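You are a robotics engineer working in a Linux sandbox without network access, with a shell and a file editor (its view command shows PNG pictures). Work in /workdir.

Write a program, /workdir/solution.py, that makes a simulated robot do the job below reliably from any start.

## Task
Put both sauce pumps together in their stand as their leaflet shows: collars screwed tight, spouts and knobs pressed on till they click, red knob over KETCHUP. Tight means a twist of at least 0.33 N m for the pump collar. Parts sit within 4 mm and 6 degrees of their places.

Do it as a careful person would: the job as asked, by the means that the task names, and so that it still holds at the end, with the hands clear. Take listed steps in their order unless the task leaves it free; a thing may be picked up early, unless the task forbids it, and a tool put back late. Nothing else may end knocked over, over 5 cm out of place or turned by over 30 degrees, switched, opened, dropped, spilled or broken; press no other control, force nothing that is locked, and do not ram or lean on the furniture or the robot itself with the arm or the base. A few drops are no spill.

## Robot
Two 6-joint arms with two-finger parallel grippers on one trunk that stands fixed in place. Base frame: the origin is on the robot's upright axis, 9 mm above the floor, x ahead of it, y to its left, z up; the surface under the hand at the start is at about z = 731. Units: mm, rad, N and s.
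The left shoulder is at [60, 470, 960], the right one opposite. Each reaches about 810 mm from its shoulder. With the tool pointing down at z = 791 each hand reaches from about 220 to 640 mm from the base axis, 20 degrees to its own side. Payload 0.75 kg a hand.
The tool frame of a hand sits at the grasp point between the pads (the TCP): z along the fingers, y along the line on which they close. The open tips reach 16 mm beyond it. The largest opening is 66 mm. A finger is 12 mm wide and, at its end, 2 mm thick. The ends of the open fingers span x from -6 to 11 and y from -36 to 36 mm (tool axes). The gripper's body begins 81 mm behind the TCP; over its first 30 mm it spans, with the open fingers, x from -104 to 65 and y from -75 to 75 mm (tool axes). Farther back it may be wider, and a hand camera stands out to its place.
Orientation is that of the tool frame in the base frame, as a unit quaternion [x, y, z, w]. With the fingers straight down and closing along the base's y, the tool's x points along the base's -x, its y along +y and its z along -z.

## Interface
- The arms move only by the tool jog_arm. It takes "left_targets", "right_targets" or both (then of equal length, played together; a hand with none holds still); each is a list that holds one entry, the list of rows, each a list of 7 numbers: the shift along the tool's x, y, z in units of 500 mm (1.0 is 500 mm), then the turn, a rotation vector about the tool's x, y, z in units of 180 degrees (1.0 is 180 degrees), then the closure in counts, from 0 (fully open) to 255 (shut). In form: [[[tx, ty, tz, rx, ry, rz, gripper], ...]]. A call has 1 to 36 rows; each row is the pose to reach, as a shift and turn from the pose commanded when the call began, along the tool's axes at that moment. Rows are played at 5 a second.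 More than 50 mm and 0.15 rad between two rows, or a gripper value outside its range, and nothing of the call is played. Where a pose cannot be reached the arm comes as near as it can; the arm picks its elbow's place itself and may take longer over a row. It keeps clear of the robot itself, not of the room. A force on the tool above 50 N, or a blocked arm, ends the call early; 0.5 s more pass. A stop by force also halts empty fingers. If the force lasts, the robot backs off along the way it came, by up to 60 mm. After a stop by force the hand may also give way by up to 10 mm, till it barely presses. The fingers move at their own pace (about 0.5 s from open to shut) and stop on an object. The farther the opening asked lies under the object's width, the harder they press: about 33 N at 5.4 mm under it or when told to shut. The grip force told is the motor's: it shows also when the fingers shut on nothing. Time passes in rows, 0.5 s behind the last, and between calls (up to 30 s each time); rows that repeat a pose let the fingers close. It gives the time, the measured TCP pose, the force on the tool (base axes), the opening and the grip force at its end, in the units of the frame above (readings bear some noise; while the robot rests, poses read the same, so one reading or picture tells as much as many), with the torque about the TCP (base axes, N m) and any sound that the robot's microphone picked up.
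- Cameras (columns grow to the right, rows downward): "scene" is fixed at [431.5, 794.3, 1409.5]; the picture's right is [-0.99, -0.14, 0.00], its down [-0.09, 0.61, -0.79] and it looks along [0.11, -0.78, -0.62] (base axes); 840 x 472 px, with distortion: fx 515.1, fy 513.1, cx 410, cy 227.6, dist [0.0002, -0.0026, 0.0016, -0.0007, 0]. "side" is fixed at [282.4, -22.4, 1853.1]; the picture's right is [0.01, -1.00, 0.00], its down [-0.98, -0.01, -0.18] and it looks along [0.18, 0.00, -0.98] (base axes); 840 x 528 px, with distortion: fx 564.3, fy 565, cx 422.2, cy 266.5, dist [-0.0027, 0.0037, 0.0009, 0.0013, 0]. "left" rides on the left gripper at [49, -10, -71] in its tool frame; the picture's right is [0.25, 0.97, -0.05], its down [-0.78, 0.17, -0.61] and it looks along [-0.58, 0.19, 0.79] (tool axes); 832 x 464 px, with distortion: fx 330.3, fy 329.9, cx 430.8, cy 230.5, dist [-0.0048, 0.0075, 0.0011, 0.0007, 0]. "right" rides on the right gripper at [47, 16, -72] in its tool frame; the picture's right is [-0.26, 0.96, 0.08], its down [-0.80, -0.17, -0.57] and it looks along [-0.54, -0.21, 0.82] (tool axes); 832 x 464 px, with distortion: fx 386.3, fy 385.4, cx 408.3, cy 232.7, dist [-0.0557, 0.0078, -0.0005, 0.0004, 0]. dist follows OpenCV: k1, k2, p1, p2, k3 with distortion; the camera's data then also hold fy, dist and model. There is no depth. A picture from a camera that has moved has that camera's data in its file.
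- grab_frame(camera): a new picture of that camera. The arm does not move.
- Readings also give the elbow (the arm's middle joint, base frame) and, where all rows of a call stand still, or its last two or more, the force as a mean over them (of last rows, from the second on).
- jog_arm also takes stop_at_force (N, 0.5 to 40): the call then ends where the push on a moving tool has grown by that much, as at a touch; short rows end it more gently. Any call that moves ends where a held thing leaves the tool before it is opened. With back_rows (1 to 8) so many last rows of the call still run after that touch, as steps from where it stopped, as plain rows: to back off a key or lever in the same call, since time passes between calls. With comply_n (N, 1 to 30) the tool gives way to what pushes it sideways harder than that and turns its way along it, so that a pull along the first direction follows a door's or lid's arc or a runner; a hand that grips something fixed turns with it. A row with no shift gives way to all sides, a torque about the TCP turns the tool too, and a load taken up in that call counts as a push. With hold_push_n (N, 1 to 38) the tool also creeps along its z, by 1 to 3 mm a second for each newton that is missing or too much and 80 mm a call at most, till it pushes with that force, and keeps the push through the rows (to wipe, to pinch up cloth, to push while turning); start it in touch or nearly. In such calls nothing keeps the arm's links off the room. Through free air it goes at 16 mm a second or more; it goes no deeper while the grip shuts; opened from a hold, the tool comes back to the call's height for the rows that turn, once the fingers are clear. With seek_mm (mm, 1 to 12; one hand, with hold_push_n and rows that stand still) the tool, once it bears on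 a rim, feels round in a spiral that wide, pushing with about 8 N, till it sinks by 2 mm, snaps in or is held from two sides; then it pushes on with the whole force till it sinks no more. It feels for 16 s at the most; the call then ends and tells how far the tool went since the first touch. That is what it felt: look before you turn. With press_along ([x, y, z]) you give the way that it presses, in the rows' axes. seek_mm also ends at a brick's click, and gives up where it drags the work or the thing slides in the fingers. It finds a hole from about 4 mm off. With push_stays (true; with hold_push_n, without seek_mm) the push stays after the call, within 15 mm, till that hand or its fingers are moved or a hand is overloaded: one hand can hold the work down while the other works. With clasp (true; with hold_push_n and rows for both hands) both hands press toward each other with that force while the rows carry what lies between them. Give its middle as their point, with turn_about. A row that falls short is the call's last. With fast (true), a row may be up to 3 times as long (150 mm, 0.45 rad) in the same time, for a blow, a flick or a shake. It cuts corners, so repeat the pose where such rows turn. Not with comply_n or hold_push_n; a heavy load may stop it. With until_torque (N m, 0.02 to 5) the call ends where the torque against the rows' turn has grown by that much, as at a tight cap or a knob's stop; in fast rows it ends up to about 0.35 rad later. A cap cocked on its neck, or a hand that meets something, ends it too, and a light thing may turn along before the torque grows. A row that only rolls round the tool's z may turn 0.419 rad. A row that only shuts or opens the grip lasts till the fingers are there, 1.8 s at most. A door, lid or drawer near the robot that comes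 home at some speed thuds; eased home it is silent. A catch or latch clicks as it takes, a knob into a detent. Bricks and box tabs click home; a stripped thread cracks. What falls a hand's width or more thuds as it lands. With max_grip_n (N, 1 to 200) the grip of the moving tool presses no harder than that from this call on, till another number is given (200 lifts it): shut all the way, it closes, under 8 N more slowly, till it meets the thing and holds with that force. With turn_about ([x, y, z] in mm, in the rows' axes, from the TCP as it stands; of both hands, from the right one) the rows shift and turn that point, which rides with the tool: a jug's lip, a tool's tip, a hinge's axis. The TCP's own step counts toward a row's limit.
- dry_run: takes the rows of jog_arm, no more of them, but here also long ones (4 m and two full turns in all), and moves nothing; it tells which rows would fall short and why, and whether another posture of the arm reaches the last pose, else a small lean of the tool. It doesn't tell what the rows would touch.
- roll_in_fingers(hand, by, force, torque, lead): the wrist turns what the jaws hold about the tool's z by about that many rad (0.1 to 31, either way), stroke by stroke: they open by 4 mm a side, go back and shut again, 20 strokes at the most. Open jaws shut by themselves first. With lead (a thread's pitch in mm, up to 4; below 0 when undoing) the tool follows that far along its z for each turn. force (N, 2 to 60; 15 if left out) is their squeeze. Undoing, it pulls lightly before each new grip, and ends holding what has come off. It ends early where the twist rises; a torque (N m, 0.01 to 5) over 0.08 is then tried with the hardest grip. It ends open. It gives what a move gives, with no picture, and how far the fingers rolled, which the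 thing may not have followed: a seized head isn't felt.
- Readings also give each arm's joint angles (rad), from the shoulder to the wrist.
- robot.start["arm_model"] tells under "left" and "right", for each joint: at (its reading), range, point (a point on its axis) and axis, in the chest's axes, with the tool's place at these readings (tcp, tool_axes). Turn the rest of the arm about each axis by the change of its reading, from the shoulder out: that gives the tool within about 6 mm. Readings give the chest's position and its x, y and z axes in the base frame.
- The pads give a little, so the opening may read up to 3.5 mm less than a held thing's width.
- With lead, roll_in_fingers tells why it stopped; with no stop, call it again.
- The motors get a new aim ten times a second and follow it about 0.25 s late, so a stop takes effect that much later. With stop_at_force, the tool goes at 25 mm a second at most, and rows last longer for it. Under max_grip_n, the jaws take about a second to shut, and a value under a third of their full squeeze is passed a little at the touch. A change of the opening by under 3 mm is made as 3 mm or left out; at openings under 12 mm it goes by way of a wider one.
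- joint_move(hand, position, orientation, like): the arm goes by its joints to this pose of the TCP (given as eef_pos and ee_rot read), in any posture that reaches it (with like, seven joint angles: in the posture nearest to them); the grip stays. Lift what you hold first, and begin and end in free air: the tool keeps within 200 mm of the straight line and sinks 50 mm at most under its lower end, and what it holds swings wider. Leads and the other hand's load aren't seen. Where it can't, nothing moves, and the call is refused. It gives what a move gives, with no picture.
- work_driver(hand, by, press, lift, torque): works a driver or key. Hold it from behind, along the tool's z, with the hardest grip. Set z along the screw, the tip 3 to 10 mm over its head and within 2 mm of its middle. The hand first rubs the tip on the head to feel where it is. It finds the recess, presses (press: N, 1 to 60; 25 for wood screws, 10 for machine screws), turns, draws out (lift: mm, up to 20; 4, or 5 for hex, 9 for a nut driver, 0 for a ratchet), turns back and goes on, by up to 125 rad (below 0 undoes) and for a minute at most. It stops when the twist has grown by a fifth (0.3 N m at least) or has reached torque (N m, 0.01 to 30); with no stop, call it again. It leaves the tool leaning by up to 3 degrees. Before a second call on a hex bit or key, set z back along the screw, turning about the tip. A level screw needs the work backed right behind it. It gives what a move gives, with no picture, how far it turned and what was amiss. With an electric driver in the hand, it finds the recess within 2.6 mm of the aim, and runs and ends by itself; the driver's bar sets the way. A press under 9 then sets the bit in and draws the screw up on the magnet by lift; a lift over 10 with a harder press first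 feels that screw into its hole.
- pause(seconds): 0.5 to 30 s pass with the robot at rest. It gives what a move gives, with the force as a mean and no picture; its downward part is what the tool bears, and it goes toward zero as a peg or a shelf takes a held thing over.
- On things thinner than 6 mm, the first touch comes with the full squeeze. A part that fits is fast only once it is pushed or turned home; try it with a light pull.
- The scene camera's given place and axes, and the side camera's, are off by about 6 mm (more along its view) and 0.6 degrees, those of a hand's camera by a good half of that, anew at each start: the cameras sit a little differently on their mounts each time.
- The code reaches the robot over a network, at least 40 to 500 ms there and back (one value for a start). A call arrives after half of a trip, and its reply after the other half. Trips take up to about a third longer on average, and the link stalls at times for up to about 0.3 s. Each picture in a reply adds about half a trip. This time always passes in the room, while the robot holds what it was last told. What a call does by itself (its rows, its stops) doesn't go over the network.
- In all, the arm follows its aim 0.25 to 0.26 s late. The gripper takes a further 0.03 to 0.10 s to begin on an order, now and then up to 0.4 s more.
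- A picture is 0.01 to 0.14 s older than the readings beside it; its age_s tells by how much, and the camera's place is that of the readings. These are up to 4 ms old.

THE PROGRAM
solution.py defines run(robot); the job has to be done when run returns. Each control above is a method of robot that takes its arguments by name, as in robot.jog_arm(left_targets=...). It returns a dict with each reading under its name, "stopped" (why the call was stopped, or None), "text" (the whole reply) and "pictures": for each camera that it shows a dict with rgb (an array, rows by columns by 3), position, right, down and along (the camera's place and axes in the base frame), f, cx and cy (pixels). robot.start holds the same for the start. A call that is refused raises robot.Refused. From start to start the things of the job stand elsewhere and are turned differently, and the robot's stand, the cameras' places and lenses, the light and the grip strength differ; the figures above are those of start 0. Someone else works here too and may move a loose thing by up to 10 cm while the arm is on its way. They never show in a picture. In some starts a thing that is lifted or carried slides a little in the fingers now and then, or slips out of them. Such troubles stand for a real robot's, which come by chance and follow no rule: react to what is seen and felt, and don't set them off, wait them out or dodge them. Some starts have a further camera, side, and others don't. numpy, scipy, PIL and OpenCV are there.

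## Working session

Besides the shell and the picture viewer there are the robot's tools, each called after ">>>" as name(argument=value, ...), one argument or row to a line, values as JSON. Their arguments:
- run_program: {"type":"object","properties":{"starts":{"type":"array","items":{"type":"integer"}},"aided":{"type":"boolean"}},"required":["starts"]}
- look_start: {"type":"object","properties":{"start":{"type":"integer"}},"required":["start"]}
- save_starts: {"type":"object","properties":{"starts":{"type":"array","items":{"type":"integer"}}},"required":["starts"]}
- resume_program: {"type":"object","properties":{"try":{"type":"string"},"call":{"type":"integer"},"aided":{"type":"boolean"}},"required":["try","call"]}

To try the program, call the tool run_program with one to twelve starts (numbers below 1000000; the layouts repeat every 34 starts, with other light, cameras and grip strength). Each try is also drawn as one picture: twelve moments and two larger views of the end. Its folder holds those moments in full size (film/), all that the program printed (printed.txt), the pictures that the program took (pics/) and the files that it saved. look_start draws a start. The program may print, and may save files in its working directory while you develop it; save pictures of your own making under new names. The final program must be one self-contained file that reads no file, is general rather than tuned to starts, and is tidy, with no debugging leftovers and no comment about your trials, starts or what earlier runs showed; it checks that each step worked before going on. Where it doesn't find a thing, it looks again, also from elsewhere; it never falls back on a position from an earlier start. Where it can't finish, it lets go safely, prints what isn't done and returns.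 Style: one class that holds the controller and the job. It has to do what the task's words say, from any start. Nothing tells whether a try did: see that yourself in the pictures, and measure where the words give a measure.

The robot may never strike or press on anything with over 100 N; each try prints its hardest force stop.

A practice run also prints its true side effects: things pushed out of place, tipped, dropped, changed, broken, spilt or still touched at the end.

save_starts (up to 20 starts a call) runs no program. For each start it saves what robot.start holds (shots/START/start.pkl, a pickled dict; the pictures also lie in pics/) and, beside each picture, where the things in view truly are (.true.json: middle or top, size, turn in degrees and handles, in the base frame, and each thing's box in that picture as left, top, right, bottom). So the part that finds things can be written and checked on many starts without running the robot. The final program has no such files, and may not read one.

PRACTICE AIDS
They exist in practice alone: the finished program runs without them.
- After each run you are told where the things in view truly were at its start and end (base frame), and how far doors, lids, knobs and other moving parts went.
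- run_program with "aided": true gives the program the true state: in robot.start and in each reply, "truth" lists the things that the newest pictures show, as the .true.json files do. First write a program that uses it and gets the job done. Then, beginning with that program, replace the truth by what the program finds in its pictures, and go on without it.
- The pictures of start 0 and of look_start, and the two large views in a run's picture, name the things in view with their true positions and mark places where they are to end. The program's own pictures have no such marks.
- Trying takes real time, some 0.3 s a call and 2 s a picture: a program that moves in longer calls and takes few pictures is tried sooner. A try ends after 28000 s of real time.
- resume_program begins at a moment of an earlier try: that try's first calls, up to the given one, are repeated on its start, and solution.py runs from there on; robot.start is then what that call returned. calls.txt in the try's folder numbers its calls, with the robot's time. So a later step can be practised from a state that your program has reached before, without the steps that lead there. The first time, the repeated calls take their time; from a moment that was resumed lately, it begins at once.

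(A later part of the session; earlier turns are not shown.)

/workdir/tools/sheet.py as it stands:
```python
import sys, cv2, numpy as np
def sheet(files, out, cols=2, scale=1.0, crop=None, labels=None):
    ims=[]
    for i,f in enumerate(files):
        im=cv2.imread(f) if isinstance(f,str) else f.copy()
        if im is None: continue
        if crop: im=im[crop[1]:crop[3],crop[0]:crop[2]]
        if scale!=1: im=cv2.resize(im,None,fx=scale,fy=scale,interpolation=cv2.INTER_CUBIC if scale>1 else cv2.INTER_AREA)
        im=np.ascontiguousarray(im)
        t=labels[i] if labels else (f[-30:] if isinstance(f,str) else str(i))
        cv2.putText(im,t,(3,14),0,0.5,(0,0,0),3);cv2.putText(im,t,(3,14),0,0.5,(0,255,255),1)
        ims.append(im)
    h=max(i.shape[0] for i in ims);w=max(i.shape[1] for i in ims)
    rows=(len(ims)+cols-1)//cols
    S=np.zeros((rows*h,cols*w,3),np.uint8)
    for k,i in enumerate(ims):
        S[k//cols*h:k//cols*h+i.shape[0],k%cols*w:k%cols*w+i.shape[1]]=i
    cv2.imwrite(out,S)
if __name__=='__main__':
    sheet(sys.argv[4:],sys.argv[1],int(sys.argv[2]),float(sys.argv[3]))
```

View /workdir/v/a.png

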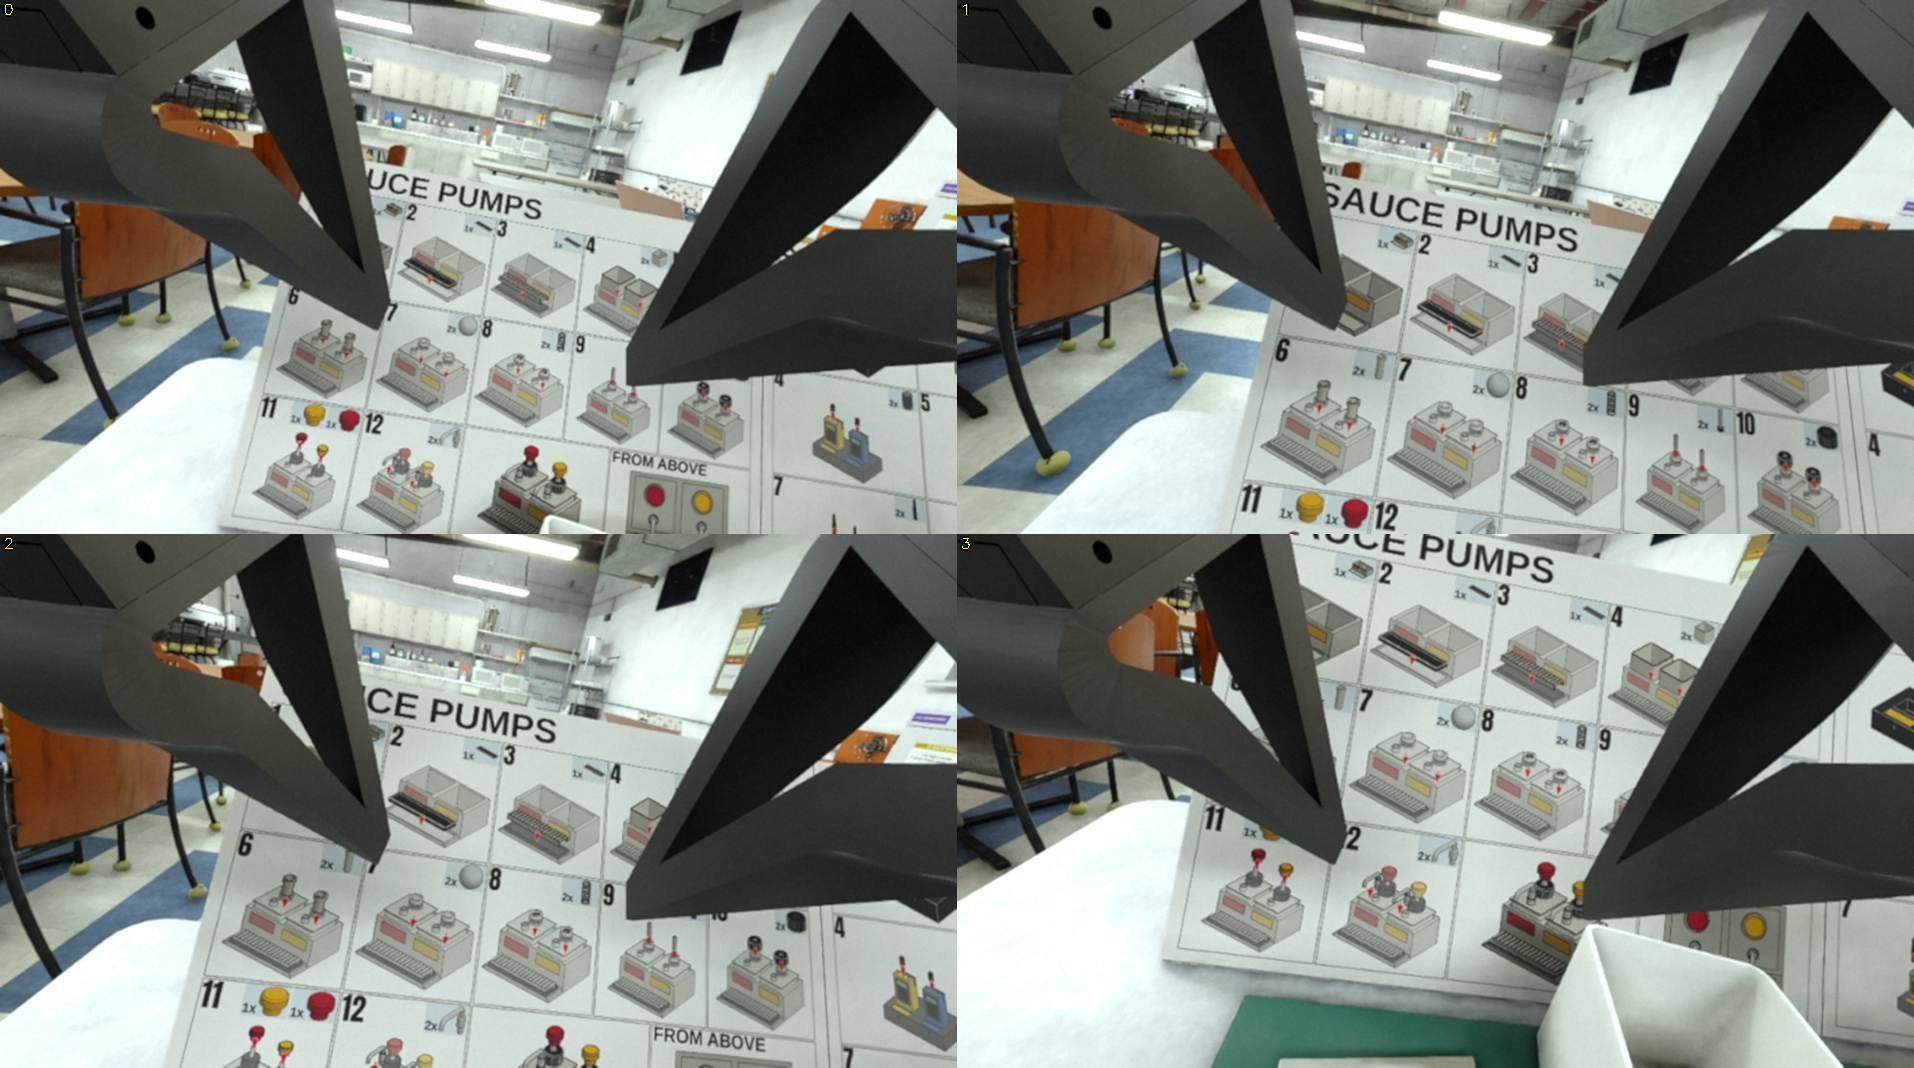

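```bash
cd /workdir && lscpu | grep -E "Model name|Flags|MHz|L2|L3|Thread" | cut -c1-1500; df -h . /tmp | cat; ldconfig -p | grep -iE "mesa|egl|libGL|llvm|vulkan|opencl"; python3 - <<'EOF'
import numpy as np,time,cv2
for (m,k,n) in [(2000,2000,2000),(100000,144,16),(50000,288,32),(20000,576,64),(100000,32,32)]:
    a=np.random.rand(m,k).astype('f');b=np.random.rand(k,n).astype('f');a@b
    t=time.time()
    for _ in range(3):a@b
    print(m,k,n,3*2*m*k*n/(time.time()-t)/1e9)
print(hasattr(cv2,'dnn'),cv2.getNumThreads())
import mujoco;print(mujoco.__version__)
EOF
env | grep -iE "gl|omp|blas"; cat /sys/fs/cgroup/cpu.max /sys/fs/cgroup/memory.max; free -m
```

```text
Filesystem      Size  Used Avail Use% Mounted on
/dev/vda        252G  1.7G   80G   3% /
/dev/vda        252G  1.7G   80G   3% /
2000 2000 2000 416.6975585120916
100000 144 16 96.65287297216203
50000 288 32 178.9100343922119
20000 576 64 251.9555508306514
100000 32 32 181.65658942619484
True 2
3.10.0
               total        used        free      shared  buff/cache   available
Mem:            3984         316        3608          13         276        3668
Swap:              0           0           0bash: lscpu: command not found
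bash: ldconfig: command not found
cat: /sys/fs/cgroup/cpu.max: No such file or directory
cat: /sys/fs/cgroup/memory.max: No such file or directory
```

>>> run_program(
  starts=[0,1,2,3,4,5],
  aided=true,
)

```text
start 0: the program ran to its end; ended at 11 s after 6 calls; force stops 0; side effects: none; picture: runs/005_start0/film.png
truly, at the start (base frame, mm): drip pan middle [483.0, 221.0, 748.0], turned 78.0 degrees; drip grate middle [416.0, -66.0, 744.0], turned -91.0 degrees; pump barrel middle [589.0, 131.0, 786.0], turned -64.0 degrees; valve ball middle [508.0, 343.0, 748.0], turned 171.0 degrees; pump spring middle [583.0, 291.0, 765.0], turned 81.0 degrees; pump plunger middle [601.0, 234.0, 775.0], turned -122.0 degrees; sauce jar middle [683.0, 137.0, 785.0], turned 72.0 degrees; pump lid middle [676.0, 258.0, 753.0], turned -180.0 degrees; pump barrel middle [401.0, -296.0, 786.0], turned -55.0 degrees; valve ball middle [547.0, -343.0, 748.0], turned -131.0 degrees; pump spring middle [410.0, -198.0, 765.0], turned 139.0 degrees; pump plunger middle [497.0, -260.0, 775.0], turned -23.0 degrees; sauce jar middle [617.0, -224.0, 785.0], turned 69.0 degrees; pump lid middle [624.0, -354.0, 753.0], turned 3.0 degrees; pump collar middle [532.0, 147.0, 753.0], turned 67.0 degrees; pump spout middle [587.0, 340.0, 747.0], turned 145.0 degrees
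truly, at the end (base frame, mm): drip pan middle [483.0, 221.0, 748.0], turned 78.0 degrees; drip grate middle [416.0, -66.0, 744.0], turned -91.0 degrees; pump barrel middle [589.0, 131.0, 786.0], turned -64.0 degrees; valve ball middle [508.0, 343.0, 748.0], turned 171.0 degrees; pump spring middle [583.0, 291.0, 765.0], turned 81.0 degrees; pump plunger middle [601.0, 234.0, 775.0], turned -122.0 degrees; sauce jar middle [683.0, 137.0, 785.0], turned 72.0 degrees; pump lid middle [676.0, 258.0, 753.0], turned -180.0 degrees; pump barrel middle [401.0, -296.0, 786.0], turned -55.0 degrees; valve ball middle [547.0, -343.0, 748.0], turned -131.0 degrees; pump spring middle [410.0, -198.0, 765.0], turned 139.0 degrees; pump plunger middle [497.0, -260.0, 775.0], turned -23.0 degrees; sauce jar middle [617.0, -224.0, 785.0], turned 69.0 degrees; pump lid middle [624.0, -354.0, 753.0], turned 3.0 degrees; pump collar middle [532.0, 147.0, 753.0], turned 67.0 degrees; pump spout middle [587.0, 340.0, 747.0], turned 145.0 degrees
/workdir/runs/005_start0 2 vm 1799055032.7157254 {'OPENBLAS_NUM_THREADS': '1', 'OMP_NUM_THREADS': '1'}
gflops 83.29498925593121
left 0.8375062942504883
right 0.6207611560821533
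scene 0.6805171966552734
left 0.5939018726348877
left 0.5723965167999268
pause10 4.487085819244385
1799055040.7114546

start 1: the program ran to its end; ended at 14 s after 6 calls; force stops 0; side effects: none; picture: runs/005_start1/film.png
truly, at the start (base frame, mm): drip pan middle [426.0, 138.0, 765.0], turned -110.0 degrees; drip grate middle [450.0, -305.0, 766.0], turned 89.0 degrees; pump barrel middle [525.0, 214.0, 804.0], turned -126.0 degrees; valve ball middle [538.0, 289.0, 766.0], turned -65.0 degrees; pump spring middle [504.0, 297.0, 782.0], turned -37.0 degrees; pump plunger middle [446.0, -10.0, 793.0], turned -144.0 degrees; sauce jar middle [669.0, 130.0, 802.0], turned -78.0 degrees; pump lid middle [672.0, 336.0, 770.0], turned 158.0 degrees; pump barrel middle [437.0, -101.0, 804.0], turned -172.0 degrees; valve ball middle [566.0, -261.0, 766.0], turned 109.0 degrees; pump spring middle [570.0, -436.0, 782.0], turned -150.0 degrees; pump plunger middle [434.0, -164.0, 793.0], turned 129.0 degrees; sauce jar middle [657.0, -243.0, 802.0], turned -22.0 degrees; pump lid middle [642.0, -369.0, 770.0], turned -28.0 degrees; pump collar middle [544.0, 144.0, 771.0], turned -114.0 degrees; pump spout middle [446.0, 327.0, 760.0], turned 18.0 degrees
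truly, at the end (base frame, mm): drip pan middle [426.0, 138.0, 765.0], turned -110.0 degrees; drip grate middle [450.0, -305.0, 766.0], turned 89.0 degrees; pump barrel middle [525.0, 214.0, 804.0], turned -126.0 degrees; valve ball middle [538.0, 289.0, 766.0], turned -65.0 degrees; pump spring middle [504.0, 297.0, 782.0], turned -37.0 degrees; pump plunger middle [446.0, -10.0, 793.0], turned -144.0 degrees; sauce jar middle [669.0, 130.0, 802.0], turned -78.0 degrees; pump lid middle [672.0, 336.0, 770.0], turned 158.0 degrees; pump barrel middle [437.0, -101.0, 804.0], turned -172.0 degrees; valve ball middle [566.0, -261.0, 766.0], turned 109.0 degrees; pump spring middle [570.0, -436.0, 782.0], turned -150.0 degrees; pump plunger middle [434.0, -164.0, 793.0], turned 129.0 degrees; sauce jar middle [657.0, -243.0, 802.0], turned -22.0 degrees; pump lid middle [642.0, -369.0, 770.0], turned -28.0 degrees; pump collar middle [544.0, 144.0, 771.0], turned -114.0 degrees; pump spout middle [446.0, 327.0, 760.0], turned 18.0 degrees
/workdir/runs/005_start1 2 vm 1799055060.518116 {'OPENBLAS_NUM_THREADS': '1', 'OMP_NUM_THREADS': '1'}
gflops 92.97136797748755
left 0.9150218963623047
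right 1.0764541625976562
scene 1.0381193161010742
left 0.9347341060638428
left 1.1091389656066895
pause10 5.694161415100098
1799055071.4736412

start 2: the program ran to its end; ended at 13 s after 6 calls; force stops 0; side effects: none; picture: runs/005_start2/film.png
truly, at the start (base frame, mm): drip pan middle [458.0, 159.0, 755.0], turned 76.0 degrees; drip grate middle [386.0, -369.0, 756.0], turned -98.0 degrees; pump barrel middle [574.0, 74.0, 794.0], turned -76.0 degrees; valve ball middle [637.0, 257.0, 756.0], turned 109.0 degrees; pump spring middle [551.0, 264.0, 773.0], turned 114.0 degrees; pump plunger middle [515.0, 271.0, 784.0], turned 76.0 degrees; sauce jar middle [668.0, 51.0, 793.0], turned 82.0 degrees; pump lid middle [676.0, 173.0, 760.0], turned 175.0 degrees; pump barrel middle [404.0, -87.0, 794.0], turned -177.0 degrees; valve ball middle [487.0, -429.0, 756.0], turned -20.0 degrees; pump spring middle [469.0, -307.0, 773.0], turned 156.0 degrees; pump plunger middle [425.0, -243.0, 784.0], turned -159.0 degrees; sauce jar middle [606.0, -324.0, 793.0], turned 84.0 degrees; pump lid middle [596.0, -458.0, 760.0], turned -147.0 degrees; pump collar middle [510.0, 78.0, 761.0], turned -178.0 degrees; pump spout middle [593.0, 208.0, 757.0], turned 48.0 degrees
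truly, at the end (base frame, mm): drip pan middle [458.0, 159.0, 755.0], turned 76.0 degrees; drip grate middle [386.0, -369.0, 756.0], turned -98.0 degrees; pump barrel middle [574.0, 74.0, 794.0], turned -76.0 degrees; valve ball middle [637.0, 257.0, 756.0], turned 109.0 degrees; pump spring middle [551.0, 264.0, 773.0], turned 114.0 degrees; pump plunger middle [515.0, 271.0, 784.0], turned 76.0 degrees; sauce jar middle [668.0, 51.0, 793.0], turned 82.0 degrees; pump lid middle [676.0, 173.0, 760.0], turned 175.0 degrees; pump barrel middle [404.0, -87.0, 794.0], turned -177.0 degrees; valve ball middle [487.0, -429.0, 756.0], turned -20.0 degrees; pump spring middle [469.0, -307.0, 773.0], turned 156.0 degrees; pump plunger middle [425.0, -243.0, 784.0], turned -159.0 degrees; sauce jar middle [606.0, -324.0, 793.0], turned 84.0 degrees; pump lid middle [596.0, -458.0, 760.0], turned -147.0 degrees; pump collar middle [510.0, 78.0, 761.0], turned -178.0 degrees; pump spout middle [593.0, 208.0, 757.0], turned 48.0 degrees
/workdir/runs/005_start2 2 vm 1799055042.5063376 {'OPENBLAS_NUM_THREADS': '1', 'OMP_NUM_THREADS': '1'}
gflops 90.10630938716521
left 0.7426490783691406
right 0.6708407402038574
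scene 0.8803987503051758
left 0.824493408203125
left 0.6901824474334717
pause10 4.817124128341675
1799055051.2808185

start 3: the program ran to its end; ended at 11 s after 6 calls; force stops 0; side effects: none; picture: runs/005_start3/film.png
truly, at the start (base frame, mm): drip pan middle [487.0, 221.0, 753.0], turned 92.0 degrees; drip grate middle [499.0, -254.0, 754.0], turned 92.0 degrees; pump barrel middle [606.0, 141.0, 791.0], turned 146.0 degrees; valve ball middle [473.0, 346.0, 754.0], turned 27.0 degrees; pump spring middle [588.0, 275.0, 769.0], turned 140.0 degrees; pump plunger middle [414.0, 30.0, 744.0], turned -94.0 degrees; sauce jar middle [685.0, 145.0, 789.0], turned 180.0 degrees; pump lid middle [690.0, 274.0, 758.0], turned 75.0 degrees; pump barrel middle [617.0, -187.0, 791.0], turned 112.0 degrees; valve ball middle [544.0, -402.0, 754.0], turned 24.0 degrees; pump spring middle [576.0, -317.0, 769.0], turned 90.0 degrees; pump plunger middle [606.0, -268.0, 780.0], turned -9.0 degrees; sauce jar middle [700.0, -201.0, 789.0], turned 85.0 degrees; pump lid middle [710.0, -319.0, 758.0], turned 12.0 degrees; pump collar middle [548.0, 136.0, 758.0], turned -10.0 degrees; pump spout middle [597.0, 342.0, 753.0], turned 164.0 degrees
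truly, at the end (base frame, mm): drip pan middle [487.0, 221.0, 753.0], turned 92.0 degrees; drip grate middle [499.0, -254.0, 754.0], turned 92.0 degrees; pump barrel middle [606.0, 141.0, 791.0], turned 146.0 degrees; valve ball middle [473.0, 346.0, 754.0], turned 27.0 degrees; pump spring middle [588.0, 275.0, 769.0], turned 140.0 degrees; pump plunger middle [414.0, 30.0, 744.0], turned -94.0 degrees; sauce jar middle [685.0, 145.0, 789.0], turned 180.0 degrees; pump lid middle [690.0, 274.0, 758.0], turned 75.0 degrees; pump barrel middle [617.0, -187.0, 791.0], turned 112.0 degrees; valve ball middle [544.0, -402.0, 754.0], turned 24.0 degrees; pump spring middle [576.0, -317.0, 769.0], turned 90.0 degrees; pump plunger middle [606.0, -268.0, 780.0], turned -9.0 degrees; sauce jar middle [700.0, -201.0, 789.0], turned 85.0 degrees; pump lid middle [710.0, -319.0, 758.0], turned 12.0 degrees; pump collar middle [548.0, 136.0, 758.0], turned -10.0 degrees; pump spout middle [597.0, 342.0, 753.0], turned 164.0 degrees
/workdir/runs/005_start3 2 vm 1799055041.4785032 {'OPENBLAS_NUM_THREADS': '1', 'OMP_NUM_THREADS': '1'}
gflops 97.59071338332197
left 0.8070931434631348
right 0.5825650691986084
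scene 0.6308085918426514
left 0.564821720123291
left 0.7285861968994141
pause10 4.792841911315918
1799055049.7244914

start 4: the program ran to its end; ended at 15 s after 6 calls; force stops 0; side effects: none; picture: runs/005_start4/film.png
truly, at the start (base frame, mm): drip pan middle [400.0, 256.0, 755.0], turned 115.0 degrees; drip grate middle [391.0, -350.0, 756.0], turned 78.0 degrees; pump barrel middle [545.0, 125.0, 793.0], turned 13.0 degrees; valve ball middle [535.0, 240.0, 756.0], turned 150.0 degrees; pump spring middle [469.0, 137.0, 772.0], turned 71.0 degrees; pump plunger middle [415.0, 112.0, 783.0], turned -51.0 degrees; sauce jar middle [625.0, 162.0, 792.0], turned -57.0 degrees; pump lid middle [625.0, 287.0, 760.0], turned 94.0 degrees; pump barrel middle [541.0, -208.0, 793.0], turned -113.0 degrees; valve ball middle [561.0, -257.0, 756.0], turned -86.0 degrees; pump spring middle [589.0, -316.0, 772.0], turned 111.0 degrees; pump plunger middle [401.0, 53.0, 783.0], turned -151.0 degrees; sauce jar middle [635.0, -250.0, 792.0], turned -108.0 degrees; pump lid middle [619.0, -418.0, 760.0], turned -15.0 degrees; pump collar middle [392.0, -73.0, 761.0], turned 145.0 degrees; pump spout middle [500.0, 325.0, 755.0], turned -145.0 degrees
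truly, at the end (base frame, mm): drip pan middle [400.0, 256.0, 755.0], turned 115.0 degrees; drip grate middle [391.0, -350.0, 756.0], turned 78.0 degrees; pump barrel middle [545.0, 125.0, 793.0], turned 13.0 degrees; valve ball middle [535.0, 240.0, 756.0], turned 150.0 degrees; pump spring middle [469.0, 137.0, 772.0], turned 71.0 degrees; pump plunger middle [415.0, 112.0, 783.0], turned -51.0 degrees; sauce jar middle [625.0, 162.0, 792.0], turned -57.0 degrees; pump lid middle [625.0, 287.0, 760.0], turned 94.0 degrees; pump barrel middle [541.0, -208.0, 793.0], turned -113.0 degrees; valve ball middle [561.0, -257.0, 756.0], turned -86.0 degrees; pump spring middle [589.0, -316.0, 772.0], turned 111.0 degrees; pump plunger middle [401.0, 53.0, 783.0], turned -151.0 degrees; sauce jar middle [635.0, -250.0, 792.0], turned -108.0 degrees; pump lid middle [619.0, -418.0, 760.0], turned -15.0 degrees; pump collar middle [392.0, -73.0, 761.0], turned 145.0 degrees; pump spout middle [500.0, 325.0, 755.0], turned -145.0 degrees
/workdir/runs/005_start4 2 vm 1799055056.3469503 {'OPENBLAS_NUM_THREADS': '1', 'OMP_NUM_THREADS': '1'}
gflops 86.79234269034735
left 1.0021424293518066
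right 1.0482516288757324
scene 0.9733185768127441
left 0.9875843524932861
left 1.006542444229126
pause10 5.506166696548462
1799055067.0671184

start 5: the program ran to its end; ended at 14 s after 6 calls; force stops 0; side effects: none; picture: runs/005_start5/film.png
truly, at the start (base frame, mm): drip pan middle [396.0, 92.0, 755.0], turned 95.0 degrees; drip grate middle [444.0, -414.0, 756.0], turned 95.0 degrees; pump barrel middle [531.0, 33.0, 796.0], turned -81.0 degrees; valve ball middle [413.0, 222.0, 756.0], turned 66.0 degrees; pump spring middle [397.0, -41.0, 773.0], turned 130.0 degrees; pump plunger middle [553.0, 138.0, 785.0], turned -167.0 degrees; sauce jar middle [623.0, 84.0, 794.0], turned -49.0 degrees; pump lid middle [625.0, 236.0, 761.0], turned -112.0 degrees; pump barrel middle [406.0, -217.0, 796.0], turned -96.0 degrees; valve ball middle [462.0, -538.0, 756.0], turned -130.0 degrees; pump spring middle [567.0, -410.0, 773.0], turned 52.0 degrees; pump plunger middle [411.0, -159.0, 785.0], turned -56.0 degrees; sauce jar middle [641.0, -329.0, 794.0], turned 149.0 degrees; pump lid middle [661.0, -466.0, 761.0], turned 68.0 degrees; pump collar middle [468.0, 57.0, 761.0], turned -129.0 degrees; pump spout middle [491.0, 203.0, 755.0], turned 4.0 degrees
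truly, at the end (base frame, mm): drip pan middle [396.0, 92.0, 755.0], turned 95.0 degrees; drip grate middle [444.0, -414.0, 756.0], turned 95.0 degrees; pump barrel middle [531.0, 33.0, 796.0], turned -81.0 degrees; valve ball middle [413.0, 222.0, 756.0], turned 66.0 degrees; pump spring middle [397.0, -41.0, 773.0], turned 130.0 degrees; pump plunger middle [553.0, 138.0, 785.0], turned -167.0 degrees; sauce jar middle [623.0, 84.0, 794.0], turned -49.0 degrees; pump lid middle [625.0, 236.0, 761.0], turned -112.0 degrees; pump barrel middle [406.0, -217.0, 796.0], turned -96.0 degrees; valve ball middle [462.0, -538.0, 756.0], turned -130.0 degrees; pump spring middle [567.0, -410.0, 773.0], turned 52.0 degrees; pump plunger middle [411.0, -159.0, 785.0], turned -56.0 degrees; sauce jar middle [641.0, -329.0, 794.0], turned 149.0 degrees; pump lid middle [661.0, -466.0, 761.0], turned 68.0 degrees; pump collar middle [468.0, 57.0, 761.0], turned -129.0 degrees; pump spout middle [491.0, 203.0, 755.0], turned 4.0 degrees
/workdir/runs/005_start5 2 vm 1799055042.758592 {'OPENBLAS_NUM_THREADS': '1', 'OMP_NUM_THREADS': '1'}
gflops 93.53604429172917
left 0.8554477691650391
right 0.985245943069458
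scene 0.9937617778778076
left 0.8045990467071533
left 0.7335600852966309
pause10 5.122635364532471
1799055052.4464462
```

```bash
cd /workdir && python3 -c "
import os;print({k:v for k,v in os.environ.items() if any(s in k for s in ('GL','LD_','MESA'))})
import mujoco
c=mujoco.GLContext(64,64);c.make_current()
from OpenGL import GL;print(GL.glGetString(GL.GL_VERSION),GL.glGetString(GL.GL_RENDERER))" 2>&1 | tail -3
```

```text
    raise ImportError("Unable to load OpenGL or GL library")
ImportError: Unable to load OpenGL or GL library
{}
```

```bash
cd /workdir && . tools/glenv.sh; EGL_LOG_LEVEL=debug python3 -c "
from OpenGL import EGL
import ctypes
d=EGL.eglGetDisplay(EGL.EGL_DEFAULT_DISPLAY)
print(EGL.eglInitialize(d,None,None))
EGL.eglBindAPI(EGL.EGL_OPENGL_API)
c=EGL.eglCreateContext(d,None,EGL.EGL_NO_CONTEXT,None)
EGL.eglMakeCurrent(d,EGL.EGL_NO_SURFACE,EGL.EGL_NO_SURFACE,c)
from OpenGL import GL;print(GL.glGetString(GL.GL_VERSION),GL.glGetString(GL.GL_RENDERER))" 2>&1 | cut -c1-200| tail -12
```

```text
1
b'4.6 (Compatibility Profile) Mesa 26.2.3' b'llvmpipe (LLVM 21.1.8, 256 bits)'
```

```bash
cd /workdir
python3 - <<'EOF'
import pickle,numpy as np
from scipy.spatial.transform import Rotation as Rot
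np.set_printoptions(precision=2,suppress=True,linewidth=200)
for h in ('left','right'):
    A=[]
    for s in range(34):
        d=pickle.load(open(f'shots/{s}/start.pkl','rb'));p=d['pictures'][h]
        R=Rot.from_quat(d[h+'_ee_rot']).as_matrix()
        A.append([*(R.T@(p['position']-d[h+'_eef_pos'])),*(R.T@p['along']),*(R.T@p['right']),p['f'],p['cx'],p['cy'],*p['dist'][:2],*p['rgb'].shape[:2],*d['arm_model'][h]['point'][1],d['chest position'][2]])
    A=np.array(A);print(h);print(A.min(0));print(np.median(A,0));print(A.max(0))
import sys; sys.path.insert(0,'tools')
from sheet import sheet
sheet([f'shots/{s}/pics/000_{h}.png' for s in (2,3,4,5,6,7) for h in ('left','right')],'v/a.png',3,0.7)
EOF
```

```text
left
[ 43.53 -20.75 -74.04  -0.66   0.07   0.75   0.14   0.94  -0.1  303.1  391.   222.6   -0.06  -0.03 464.   832.    60.   470.     0.   959.8 ]
[ 50.36 -14.16 -71.15  -0.59   0.13   0.79   0.24   0.97   0.01 366.5  419.35 232.75  -0.02   0.01 464.   832.    60.   470.     0.   960.  ]
[ 58.26  -7.36 -67.7   -0.5    0.21   0.85   0.32   0.99   0.11 412.2  439.9  245.9    0.02   0.03 464.   832.    60.   470.     0.   960.2 ]
right
[  44.94    5.99  -74.15   -0.65   -0.21    0.75   -0.34    0.94   -0.11  308.5   391.    218.1    -0.06   -0.01  464.    832.     60.   -470.      0.    959.8 ]
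[  50.43   13.2   -70.59   -0.59   -0.13    0.8    -0.24    0.97   -0.01  360.3   419.5   231.65   -0.02    0.01  464.    832.     60.   -470.      0.    960.  ]
[  57.72   18.92  -67.98   -0.51   -0.09    0.85   -0.15    0.99    0.1   425.2   441.    243.9     0.02    0.03  464.    832.     60.   -470.      0.    960.2 ]
```

View /workdir/v/a.png

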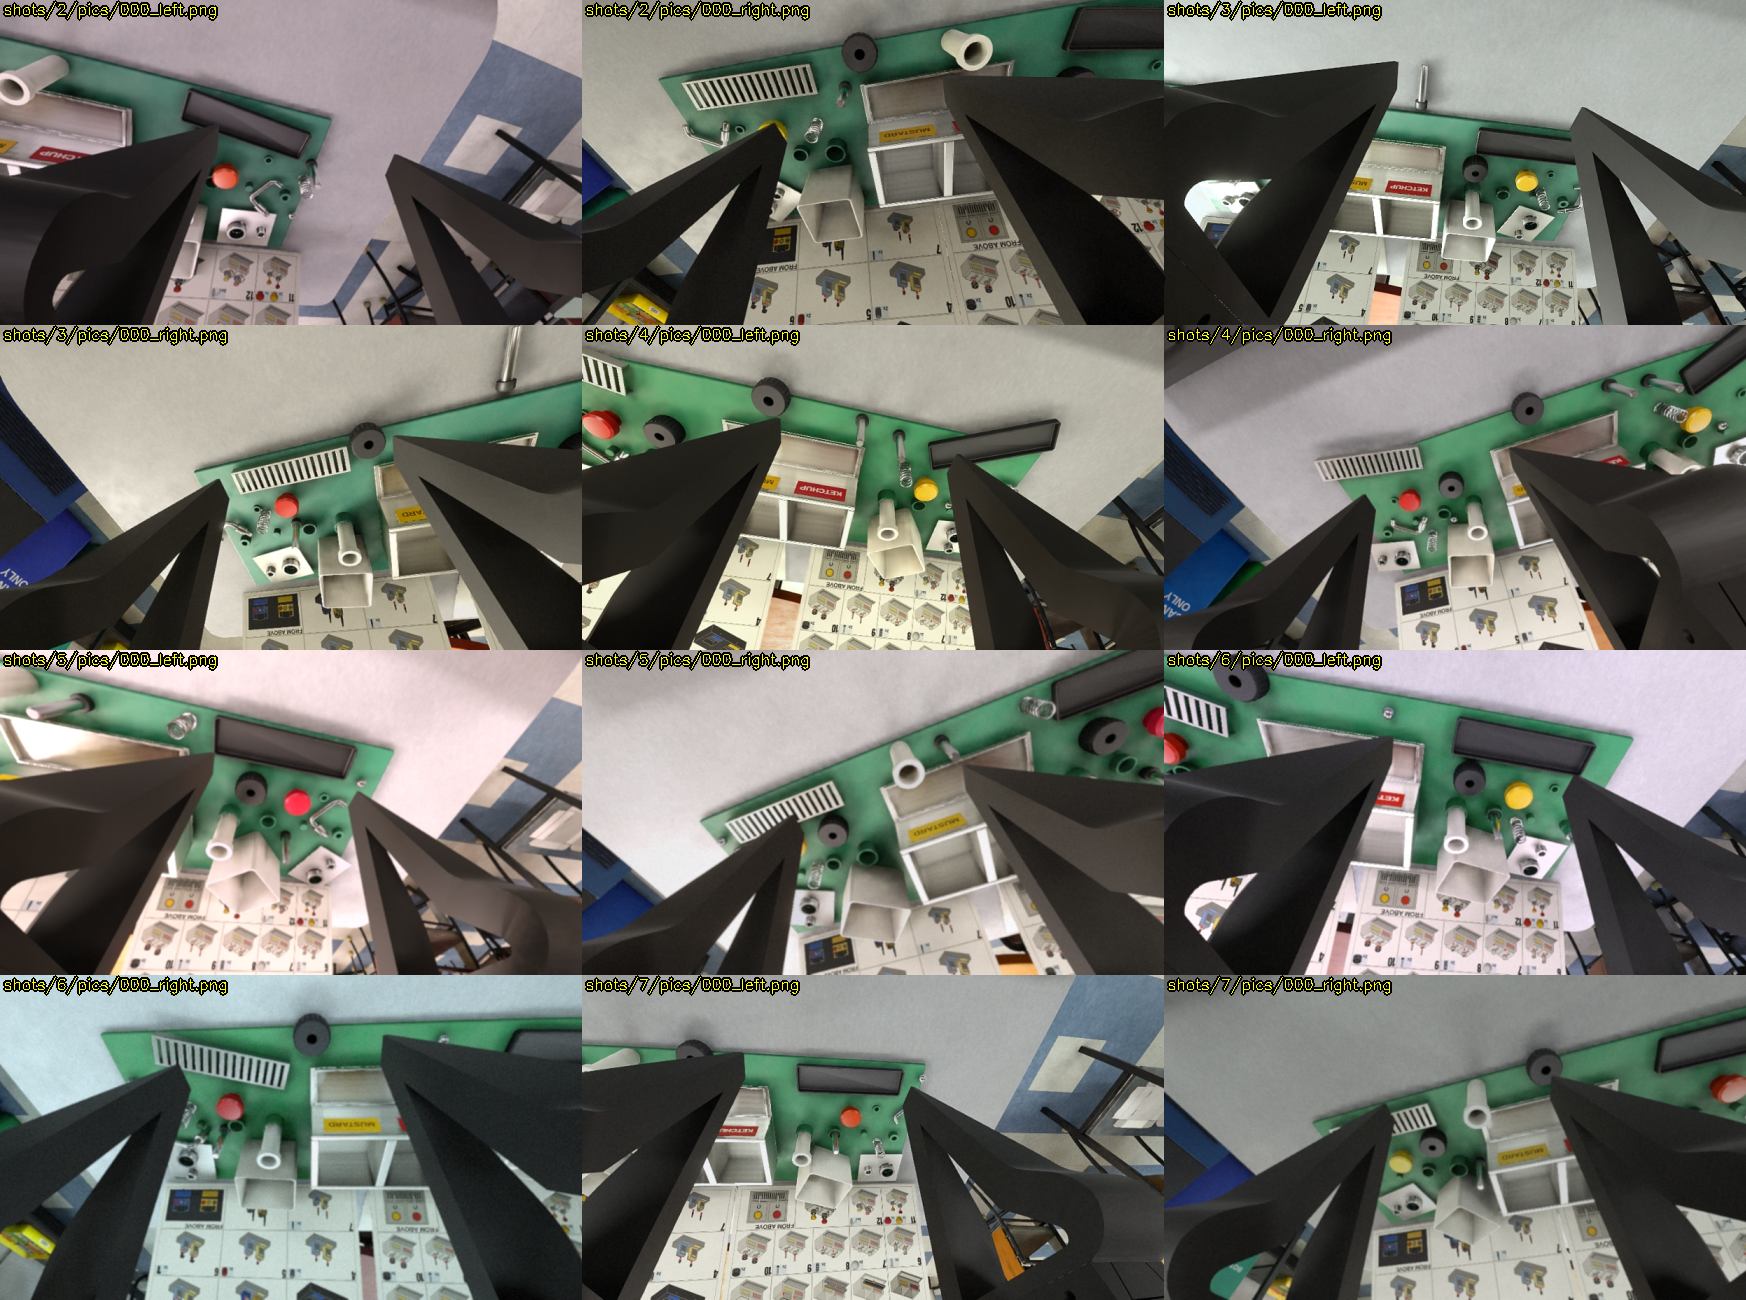

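```bash
cd /workdir && cat > tools/kin.py <<'EOF'
import numpy as np, pickle
from scipy.spatial.transform import Rotation as Rot
SIDE={'left':1.0,'right':-1.0}
LO=np.array([-3.05,-1.81,0.035,-3.05,-1.83,-3.05]);HI=np.array([3.05,1.22,3.1,3.05,2.19,3.05])
def rx(a):c,s=np.cos(a),np.sin(a);return np.array([[1,0,0],[0,c,-s],[0,s,c]])
def ry(a):c,s=np.cos(a),np.sin(a);return np.array([[c,0,s],[0,1,0],[-s,0,c]])
def rz(a):c,s=np.cos(a),np.sin(a);return np.array([[c,-s,0],[s,c,0],[0,0,1]])
def pose(R=np.eye(3),p=(0,0,0)):
    T=np.eye(4);T[:3,:3]=R;T[:3,3]=p;return T
def inv(T):return pose(T[:3,:3].T,-T[:3,:3].T@T[:3,3])
def app(T,X):return np.asarray(X)@T[:3,:3].T+T[:3,3]
def q_of(h,j):
    s=-SIDE[h];return np.array([s*j[0],j[1],j[3],s*j[4],j[5],s*j[6]])
def fk(h,q):
    R=rz(q[0])@ry(q[1]);p=np.array([60,470*SIDE[h],960.])+R@[60,0,300]
    R=R@ry(q[2]-np.pi/2);p=p+R[:,0]*300
    R=R@rx(q[3])@ry(q[4])@rx(q[5]);p=p+R[:,0]*199.7
    return pose(R@ry(np.pi/2),p)
def ik(h,T):
    w=T[:3,3]-199.7*T[:3,2]-[60,470*SIDE[h],960.];d=np.linalg.norm(w);U=np.hypot(60,300)
    if d>602 or d<150:return None
    q0=np.arctan2(w[1],w[0]);bend=np.arccos((d*d-U*U-9e4)/(600*U))
    q1=np.arctan2(np.hypot(w[0],w[1]),w[2])-np.arctan2(300*np.sin(bend),U+300*np.cos(bend))-np.arctan(.2)
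    q2=bend+np.arctan(.2)
    M=(rz(q0)@ry(q1+q2-np.pi/2)).T@T[:3,:3]@ry(-np.pi/2)
    q=np.array([q0,q1,q2,np.arctan2(M[1,0],-M[2,0]),np.arccos(np.clip(M[0,0],-1,1)),np.arctan2(M[0,1],M[0,2])])
    return q if np.all(q>LO+.03) and np.all(q<HI-.03) else None
def read(r,h):return pose(Rot.from_quat(r[h+'_ee_rot']).as_matrix(),r[h+'_eef_pos'])
def campose(p):
    u,_,v=np.linalg.svd(np.array([p['right'],p['down'],p['along']]).T);return pose(u@v,p['position'])
def proj(p,C,X):
    c=app(inv(C),X);x=c[...,0]/c[...,2];y=c[...,1]/c[...,2];k1,k2,p1,p2,k3=p['dist'];r2=x*x+y*y
    g=1+k1*r2+k2*r2*r2
    return np.stack([p['f']*(x*g+2*p1*x*y+p2*(r2+2*x*x))+p['cx'],p['fy']*(y*g+p1*(r2+2*y*y)+2*p2*x*y)+p['cy']],-1)
class Bot:
    def __init__(s,robot):
        s.robot=robot;s.r=robot.start;s.cmd={h:read(s.r,h) for h in SIDE};s.g={h:0 for h in SIDE};s.log=[]
        s.mount={h:inv(read(s.r,h))@campose(s.r['pictures'][h]) for h in SIDE} if s.r['pictures'] else None
    def rows(s,h,Ts,g=None,**kw):
        if g is not None:s.g[h]=g
        for k in range(0,len(Ts),36):
            I=inv(s.cmd[h]);rows=[]
            for T in Ts[k:k+36]:
                D=I@T;rows.append([float(x) for x in (*(D[:3,3]/500),*(Rot.from_matrix(D[:3,:3]).as_rotvec()/np.pi),s.g[h])])
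            s.r=s.robot.jog_arm(**{h+'_targets':[rows]},**kw);s.cmd[h]=T
        return s.r
    def jmove(s,h,T,g=None):
        a=ik(h,s.cmd[h]);b=ik(h,T)
        for n in range(1,200):
            Ts=[fk(h,a+(b-a)*k/n) for k in range(n+1)]
            if all(np.linalg.norm(A[:3,3]-B[:3,3])<45 and Rot.from_matrix(A[:3,:3].T@B[:3,:3]).magnitude()<.14 for A,B in zip(Ts,Ts[1:])):break
        return s.rows(h,Ts[1:],g)
    def lin(s,h,T,g=None,step=30,**kw):
        A=s.cmd[h];d=T[:3,3]-A[:3,3];rv=Rot.from_matrix(A[:3,:3].T@T[:3,:3]).as_rotvec()
        n=max(1,int(np.ceil(max(np.linalg.norm(d)/step,np.linalg.norm(rv)/.14))))
        return s.rows(h,[pose(A[:3,:3]@Rot.from_rotvec(rv*k/n).as_matrix(),A[:3,3]+d*k/n) for k in range(1,n+1)],g,**kw)
    def shot(s,c,tag=''):
        r=s.robot.grab_frame(camera=c);s.log.append(dict(cam=c,tag=tag,pic=r['pictures'][c],r={k:v for k,v in {**s.r,**r}.items() if k not in('pictures','text')},cmd=dict(s.cmd)))
        return r
    def save(s):pickle.dump(s.log,open('log.pkl','wb'))
BODY=np.array([[x,y,z] for x in(-104,65) for y in(-75,75) for z in(-81,-150)]+[[0,y,16] for y in(-36,36)]+[[0,0,-230]],float)
def view(b,h,target,dist,az,el,floor,up=0.25):
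    d=np.array([np.cos(el)*np.cos(az),np.cos(el)*np.sin(az),-np.sin(el)]);best=None;q0=ik(h,b.cmd[h])
    for roll in np.arange(0,6.28,.1):
        C=pose(rz(az)@ry(np.pi/2+el)@rz(roll)@rx(-up),np.array(target)-dist*d);T=C@inv(b.mount[h]);q=ik(h,T)
        if q is None or q[4]<.35 or abs(q[3])>1.7:continue
        if min(app(fk(h,q0+(q-q0)*t),BODY)[:,2].min() for t in np.linspace(0.1,1,10))<floor:continue
        c=np.abs(q-q0).sum()*.5+abs(q[3])+abs(q[5])*.3
        if best is None or c<best[0]:best=(c,T)
    return None if best is None else best[1]
EOF
cat > solution.py <<'EOF'
import sys;sys.path.insert(0,'/workdir/tools')
from kin import *
def run(robot):
    b=Bot(robot);rng=np.random.default_rng(0);tr=robot.start['truth']
    z=[t for t in tr if t['name']=='sauce jar'][0]['foot_top_z'][0]
    jars=np.mean([t['centre'] for t in tr if t['name']=='sauce jar'],0)
    park={h:pose(np.diag([-1.,1,-1]),[330,640*SIDE[h],1000]) for h in SIDE}
    for h in SIDE:b.jmove(h,park[h])
    r=b.shot('scene');b.shot('side');print(list(r))
    for h in SIDE:
        tg=[(t['name'],np.array(t['centre'])) for t in tr if (t['centre'][1]-jars[1])*SIDE[h]>0]
        tg+=[('stand',jars+[-60,60*SIDE[h],20]),('tray',jars+[-130,60*SIDE[h],-35])]*2
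        for n,c in tg:
            for el in (1.35,0.85,.6):
                for k in range(60):
                    T=view(b,h,c,120+k*2.5,rng.uniform(-3.14,3.14),el+rng.uniform(-.1,.1),z+108)
                    if T is not None and T[0,3]<700 and app(T,BODY)[:,0].max()<790:
                        b.jmove(h,T);b.shot(h,n);break
        b.jmove(h,park[h])
    b.save();print(len(b.log))
EOF
```

```text
(no output)
```

>>> run_program(
  starts=[6,3],
  aided=true,
)

```text
start 6: the program ran to its end; ended at 323 s after 146 calls; force stops 0; side effects: none; picture: runs/006_start6/film.png
truly, at the start (base frame, mm): drip pan middle [424.0, 214.0, 766.0], turned 90.0 degrees; drip grate middle [436.0, -268.0, 767.0], turned 77.0 degrees; pump barrel middle [545.0, 140.0, 806.0], turned 100.0 degrees; valve ball middle [410.0, 27.0, 767.0], turned 162.0 degrees; pump spring middle [559.0, 247.0, 784.0], turned -17.0 degrees; pump plunger middle [544.0, 204.0, 795.0], turned 65.0 degrees; sauce jar middle [631.0, 181.0, 805.0], turned 167.0 degrees; pump lid middle [638.0, 308.0, 772.0], turned -97.0 degrees; pump barrel middle [550.0, -204.0, 806.0], turned 112.0 degrees; valve ball middle [468.0, -417.0, 767.0], turned 115.0 degrees; pump spring middle [518.0, -342.0, 784.0], turned 156.0 degrees; pump plunger middle [563.0, -291.0, 795.0], turned 161.0 degrees; sauce jar middle [636.0, -216.0, 805.0], turned -3.0 degrees; pump lid middle [644.0, -376.0, 772.0], turned 83.0 degrees; pump collar middle [484.0, 149.0, 772.0], turned -149.0 degrees; pump spout middle [520.0, 336.0, 787.0], turned -89.0 degrees
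truly, at the end (base frame, mm): drip pan middle [424.0, 214.0, 766.0], turned 90.0 degrees; drip grate middle [436.0, -268.0, 767.0], turned 77.0 degrees; pump barrel middle [545.0, 140.0, 806.0], turned 100.0 degrees; valve ball middle [410.0, 27.0, 767.0], turned 162.0 degrees; pump spring middle [559.0, 247.0, 784.0], turned -17.0 degrees; pump plunger middle [544.0, 204.0, 795.0], turned 65.0 degrees; sauce jar middle [631.0, 181.0, 805.0], turned 167.0 degrees; pump lid middle [638.0, 308.0, 772.0], turned -97.0 degrees; pump barrel middle [550.0, -204.0, 806.0], turned 112.0 degrees; valve ball middle [468.0, -417.0, 767.0], turned 115.0 degrees; pump spring middle [518.0, -342.0, 784.0], turned 156.0 degrees; pump plunger middle [563.0, -291.0, 795.0], turned 161.0 degrees; sauce jar middle [644.0, -269.0, 805.0], turned -5.0 degrees; pump lid middle [644.0, -376.0, 772.0], turned 83.0 degrees; pump collar middle [484.0, 149.0, 772.0], turned -149.0 degrees; pump spout middle [520.0, 336.0, 787.0], turned -89.0 degrees
['stopped', 'text', 'taken', 'truth', 'pictures']
72

start 3: the program ran to its end; ended at 244 s after 134 calls; force stops 0; side effects: none; picture: runs/006_start3/film.png
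truly, at the start (base frame, mm): drip pan middle [487.0, 221.0, 753.0], turned 92.0 degrees; drip grate middle [499.0, -254.0, 754.0], turned 92.0 degrees; pump barrel middle [606.0, 141.0, 791.0], turned 146.0 degrees; valve ball middle [473.0, 346.0, 754.0], turned 27.0 degrees; pump spring middle [588.0, 275.0, 769.0], turned 140.0 degrees; pump plunger middle [414.0, 30.0, 744.0], turned -94.0 degrees; sauce jar middle [685.0, 145.0, 789.0], turned 180.0 degrees; pump lid middle [690.0, 274.0, 758.0], turned 75.0 degrees; pump barrel middle [617.0, -187.0, 791.0], turned 112.0 degrees; valve ball middle [544.0, -402.0, 754.0], turned 24.0 degrees; pump spring middle [576.0, -317.0, 769.0], turned 90.0 degrees; pump plunger middle [606.0, -268.0, 780.0], turned -9.0 degrees; sauce jar middle [700.0, -201.0, 789.0], turned 85.0 degrees; pump lid middle [710.0, -319.0, 758.0], turned 12.0 degrees; pump collar middle [548.0, 136.0, 758.0], turned -10.0 degrees; pump spout middle [597.0, 342.0, 753.0], turned 164.0 degrees
truly, at the end (base frame, mm): drip pan middle [487.0, 221.0, 753.0], turned 92.0 degrees; drip grate middle [499.0, -254.0, 754.0], turned 92.0 degrees; pump barrel middle [606.0, 141.0, 791.0], turned 146.0 degrees; valve ball middle [473.0, 346.0, 754.0], turned 27.0 degrees; pump spring middle [588.0, 275.0, 769.0], turned 140.0 degrees; pump plunger middle [414.0, 30.0, 744.0], turned -94.0 degrees; sauce jar middle [685.0, 145.0, 789.0], turned 180.0 degrees; pump lid middle [690.0, 274.0, 758.0], turned 75.0 degrees; pump barrel middle [618.0, -187.0, 791.0], turned 112.0 degrees; valve ball middle [544.0, -402.0, 754.0], turned 24.0 degrees; pump spring middle [576.0, -317.0, 769.0], turned 90.0 degrees; pump plunger middle [606.0, -268.0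, 780.0], turned -9.0 degrees; sauce jar middle [700.0, -201.0, 789.0], turned 85.0 degrees; pump lid middle [710.0, -319.0, 758.0], turned 12.0 degrees; pump collar middle [548.0, 136.0, 758.0], turned -10.0 degrees; pump spout middle [597.0, 342.0, 753.0], turned 164.0 degrees
['stopped', 'text', 'taken', 'truth', 'pictures']
66
```

```bash
cd /workdir && python3 - <<'EOF'
import sys; sys.path.insert(0,'tools')
import pickle,cv2,numpy as np
from sheet import sheet
L=pickle.load(open('runs/006_start6/log.pkl','rb'))
print([(i,[t['centre'] for t in e['r']['truth'] if t['name']=='sauce jar' and t['centre'][1]<0]) for i,e in enumerate(L) if i%3==0])
sheet([e['pic']['rgb'][...,::-1] for e in L[2:38]],'v/a.png',5,0.46,labels=[f"{i} {e['tag']}" for i,e in enumerate(L)][2:])
EOF
```

```text
[(0, [[636.0, -216.0, 805.0]]), (3, [[636.0, -216.0, 805.0]]), (6, [[636.0, -216.0, 805.0]]), (9, [[636.0, -216.0, 805.0]]), (12, [[636.0, -216.0, 805.0]]), (15, [[636.0, -216.0, 805.0]]), (18, [[636.0, -216.0, 805.0]]), (21, [[636.0, -216.0, 805.0]]), (24, [[636.0, -216.0, 805.0]]), (27, [[636.0, -216.0, 805.0]]), (30, [[636.0, -216.0, 805.0]]), (33, [[636.0, -216.0, 805.0]]), (36, [[636.0, -216.0, 805.0]]), (39, [[636.0, -216.0, 805.0]]), (42, [[636.0, -216.0, 805.0]]), (45, [[636.0, -216.0, 805.0]]), (48, [[636.0, -216.0, 805.0]]), (51, [[636.0, -216.0, 805.0]]), (54, [[636.0, -216.0, 805.0]]), (57, [[644.0, -269.0, 805.0]]), (60, [[644.0, -269.0, 805.0]]), (63, [[644.0, -269.0, 805.0]]), (66, [[644.0, -269.0, 805.0]]), (69, [[644.0, -269.0, 805.0]])]
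```

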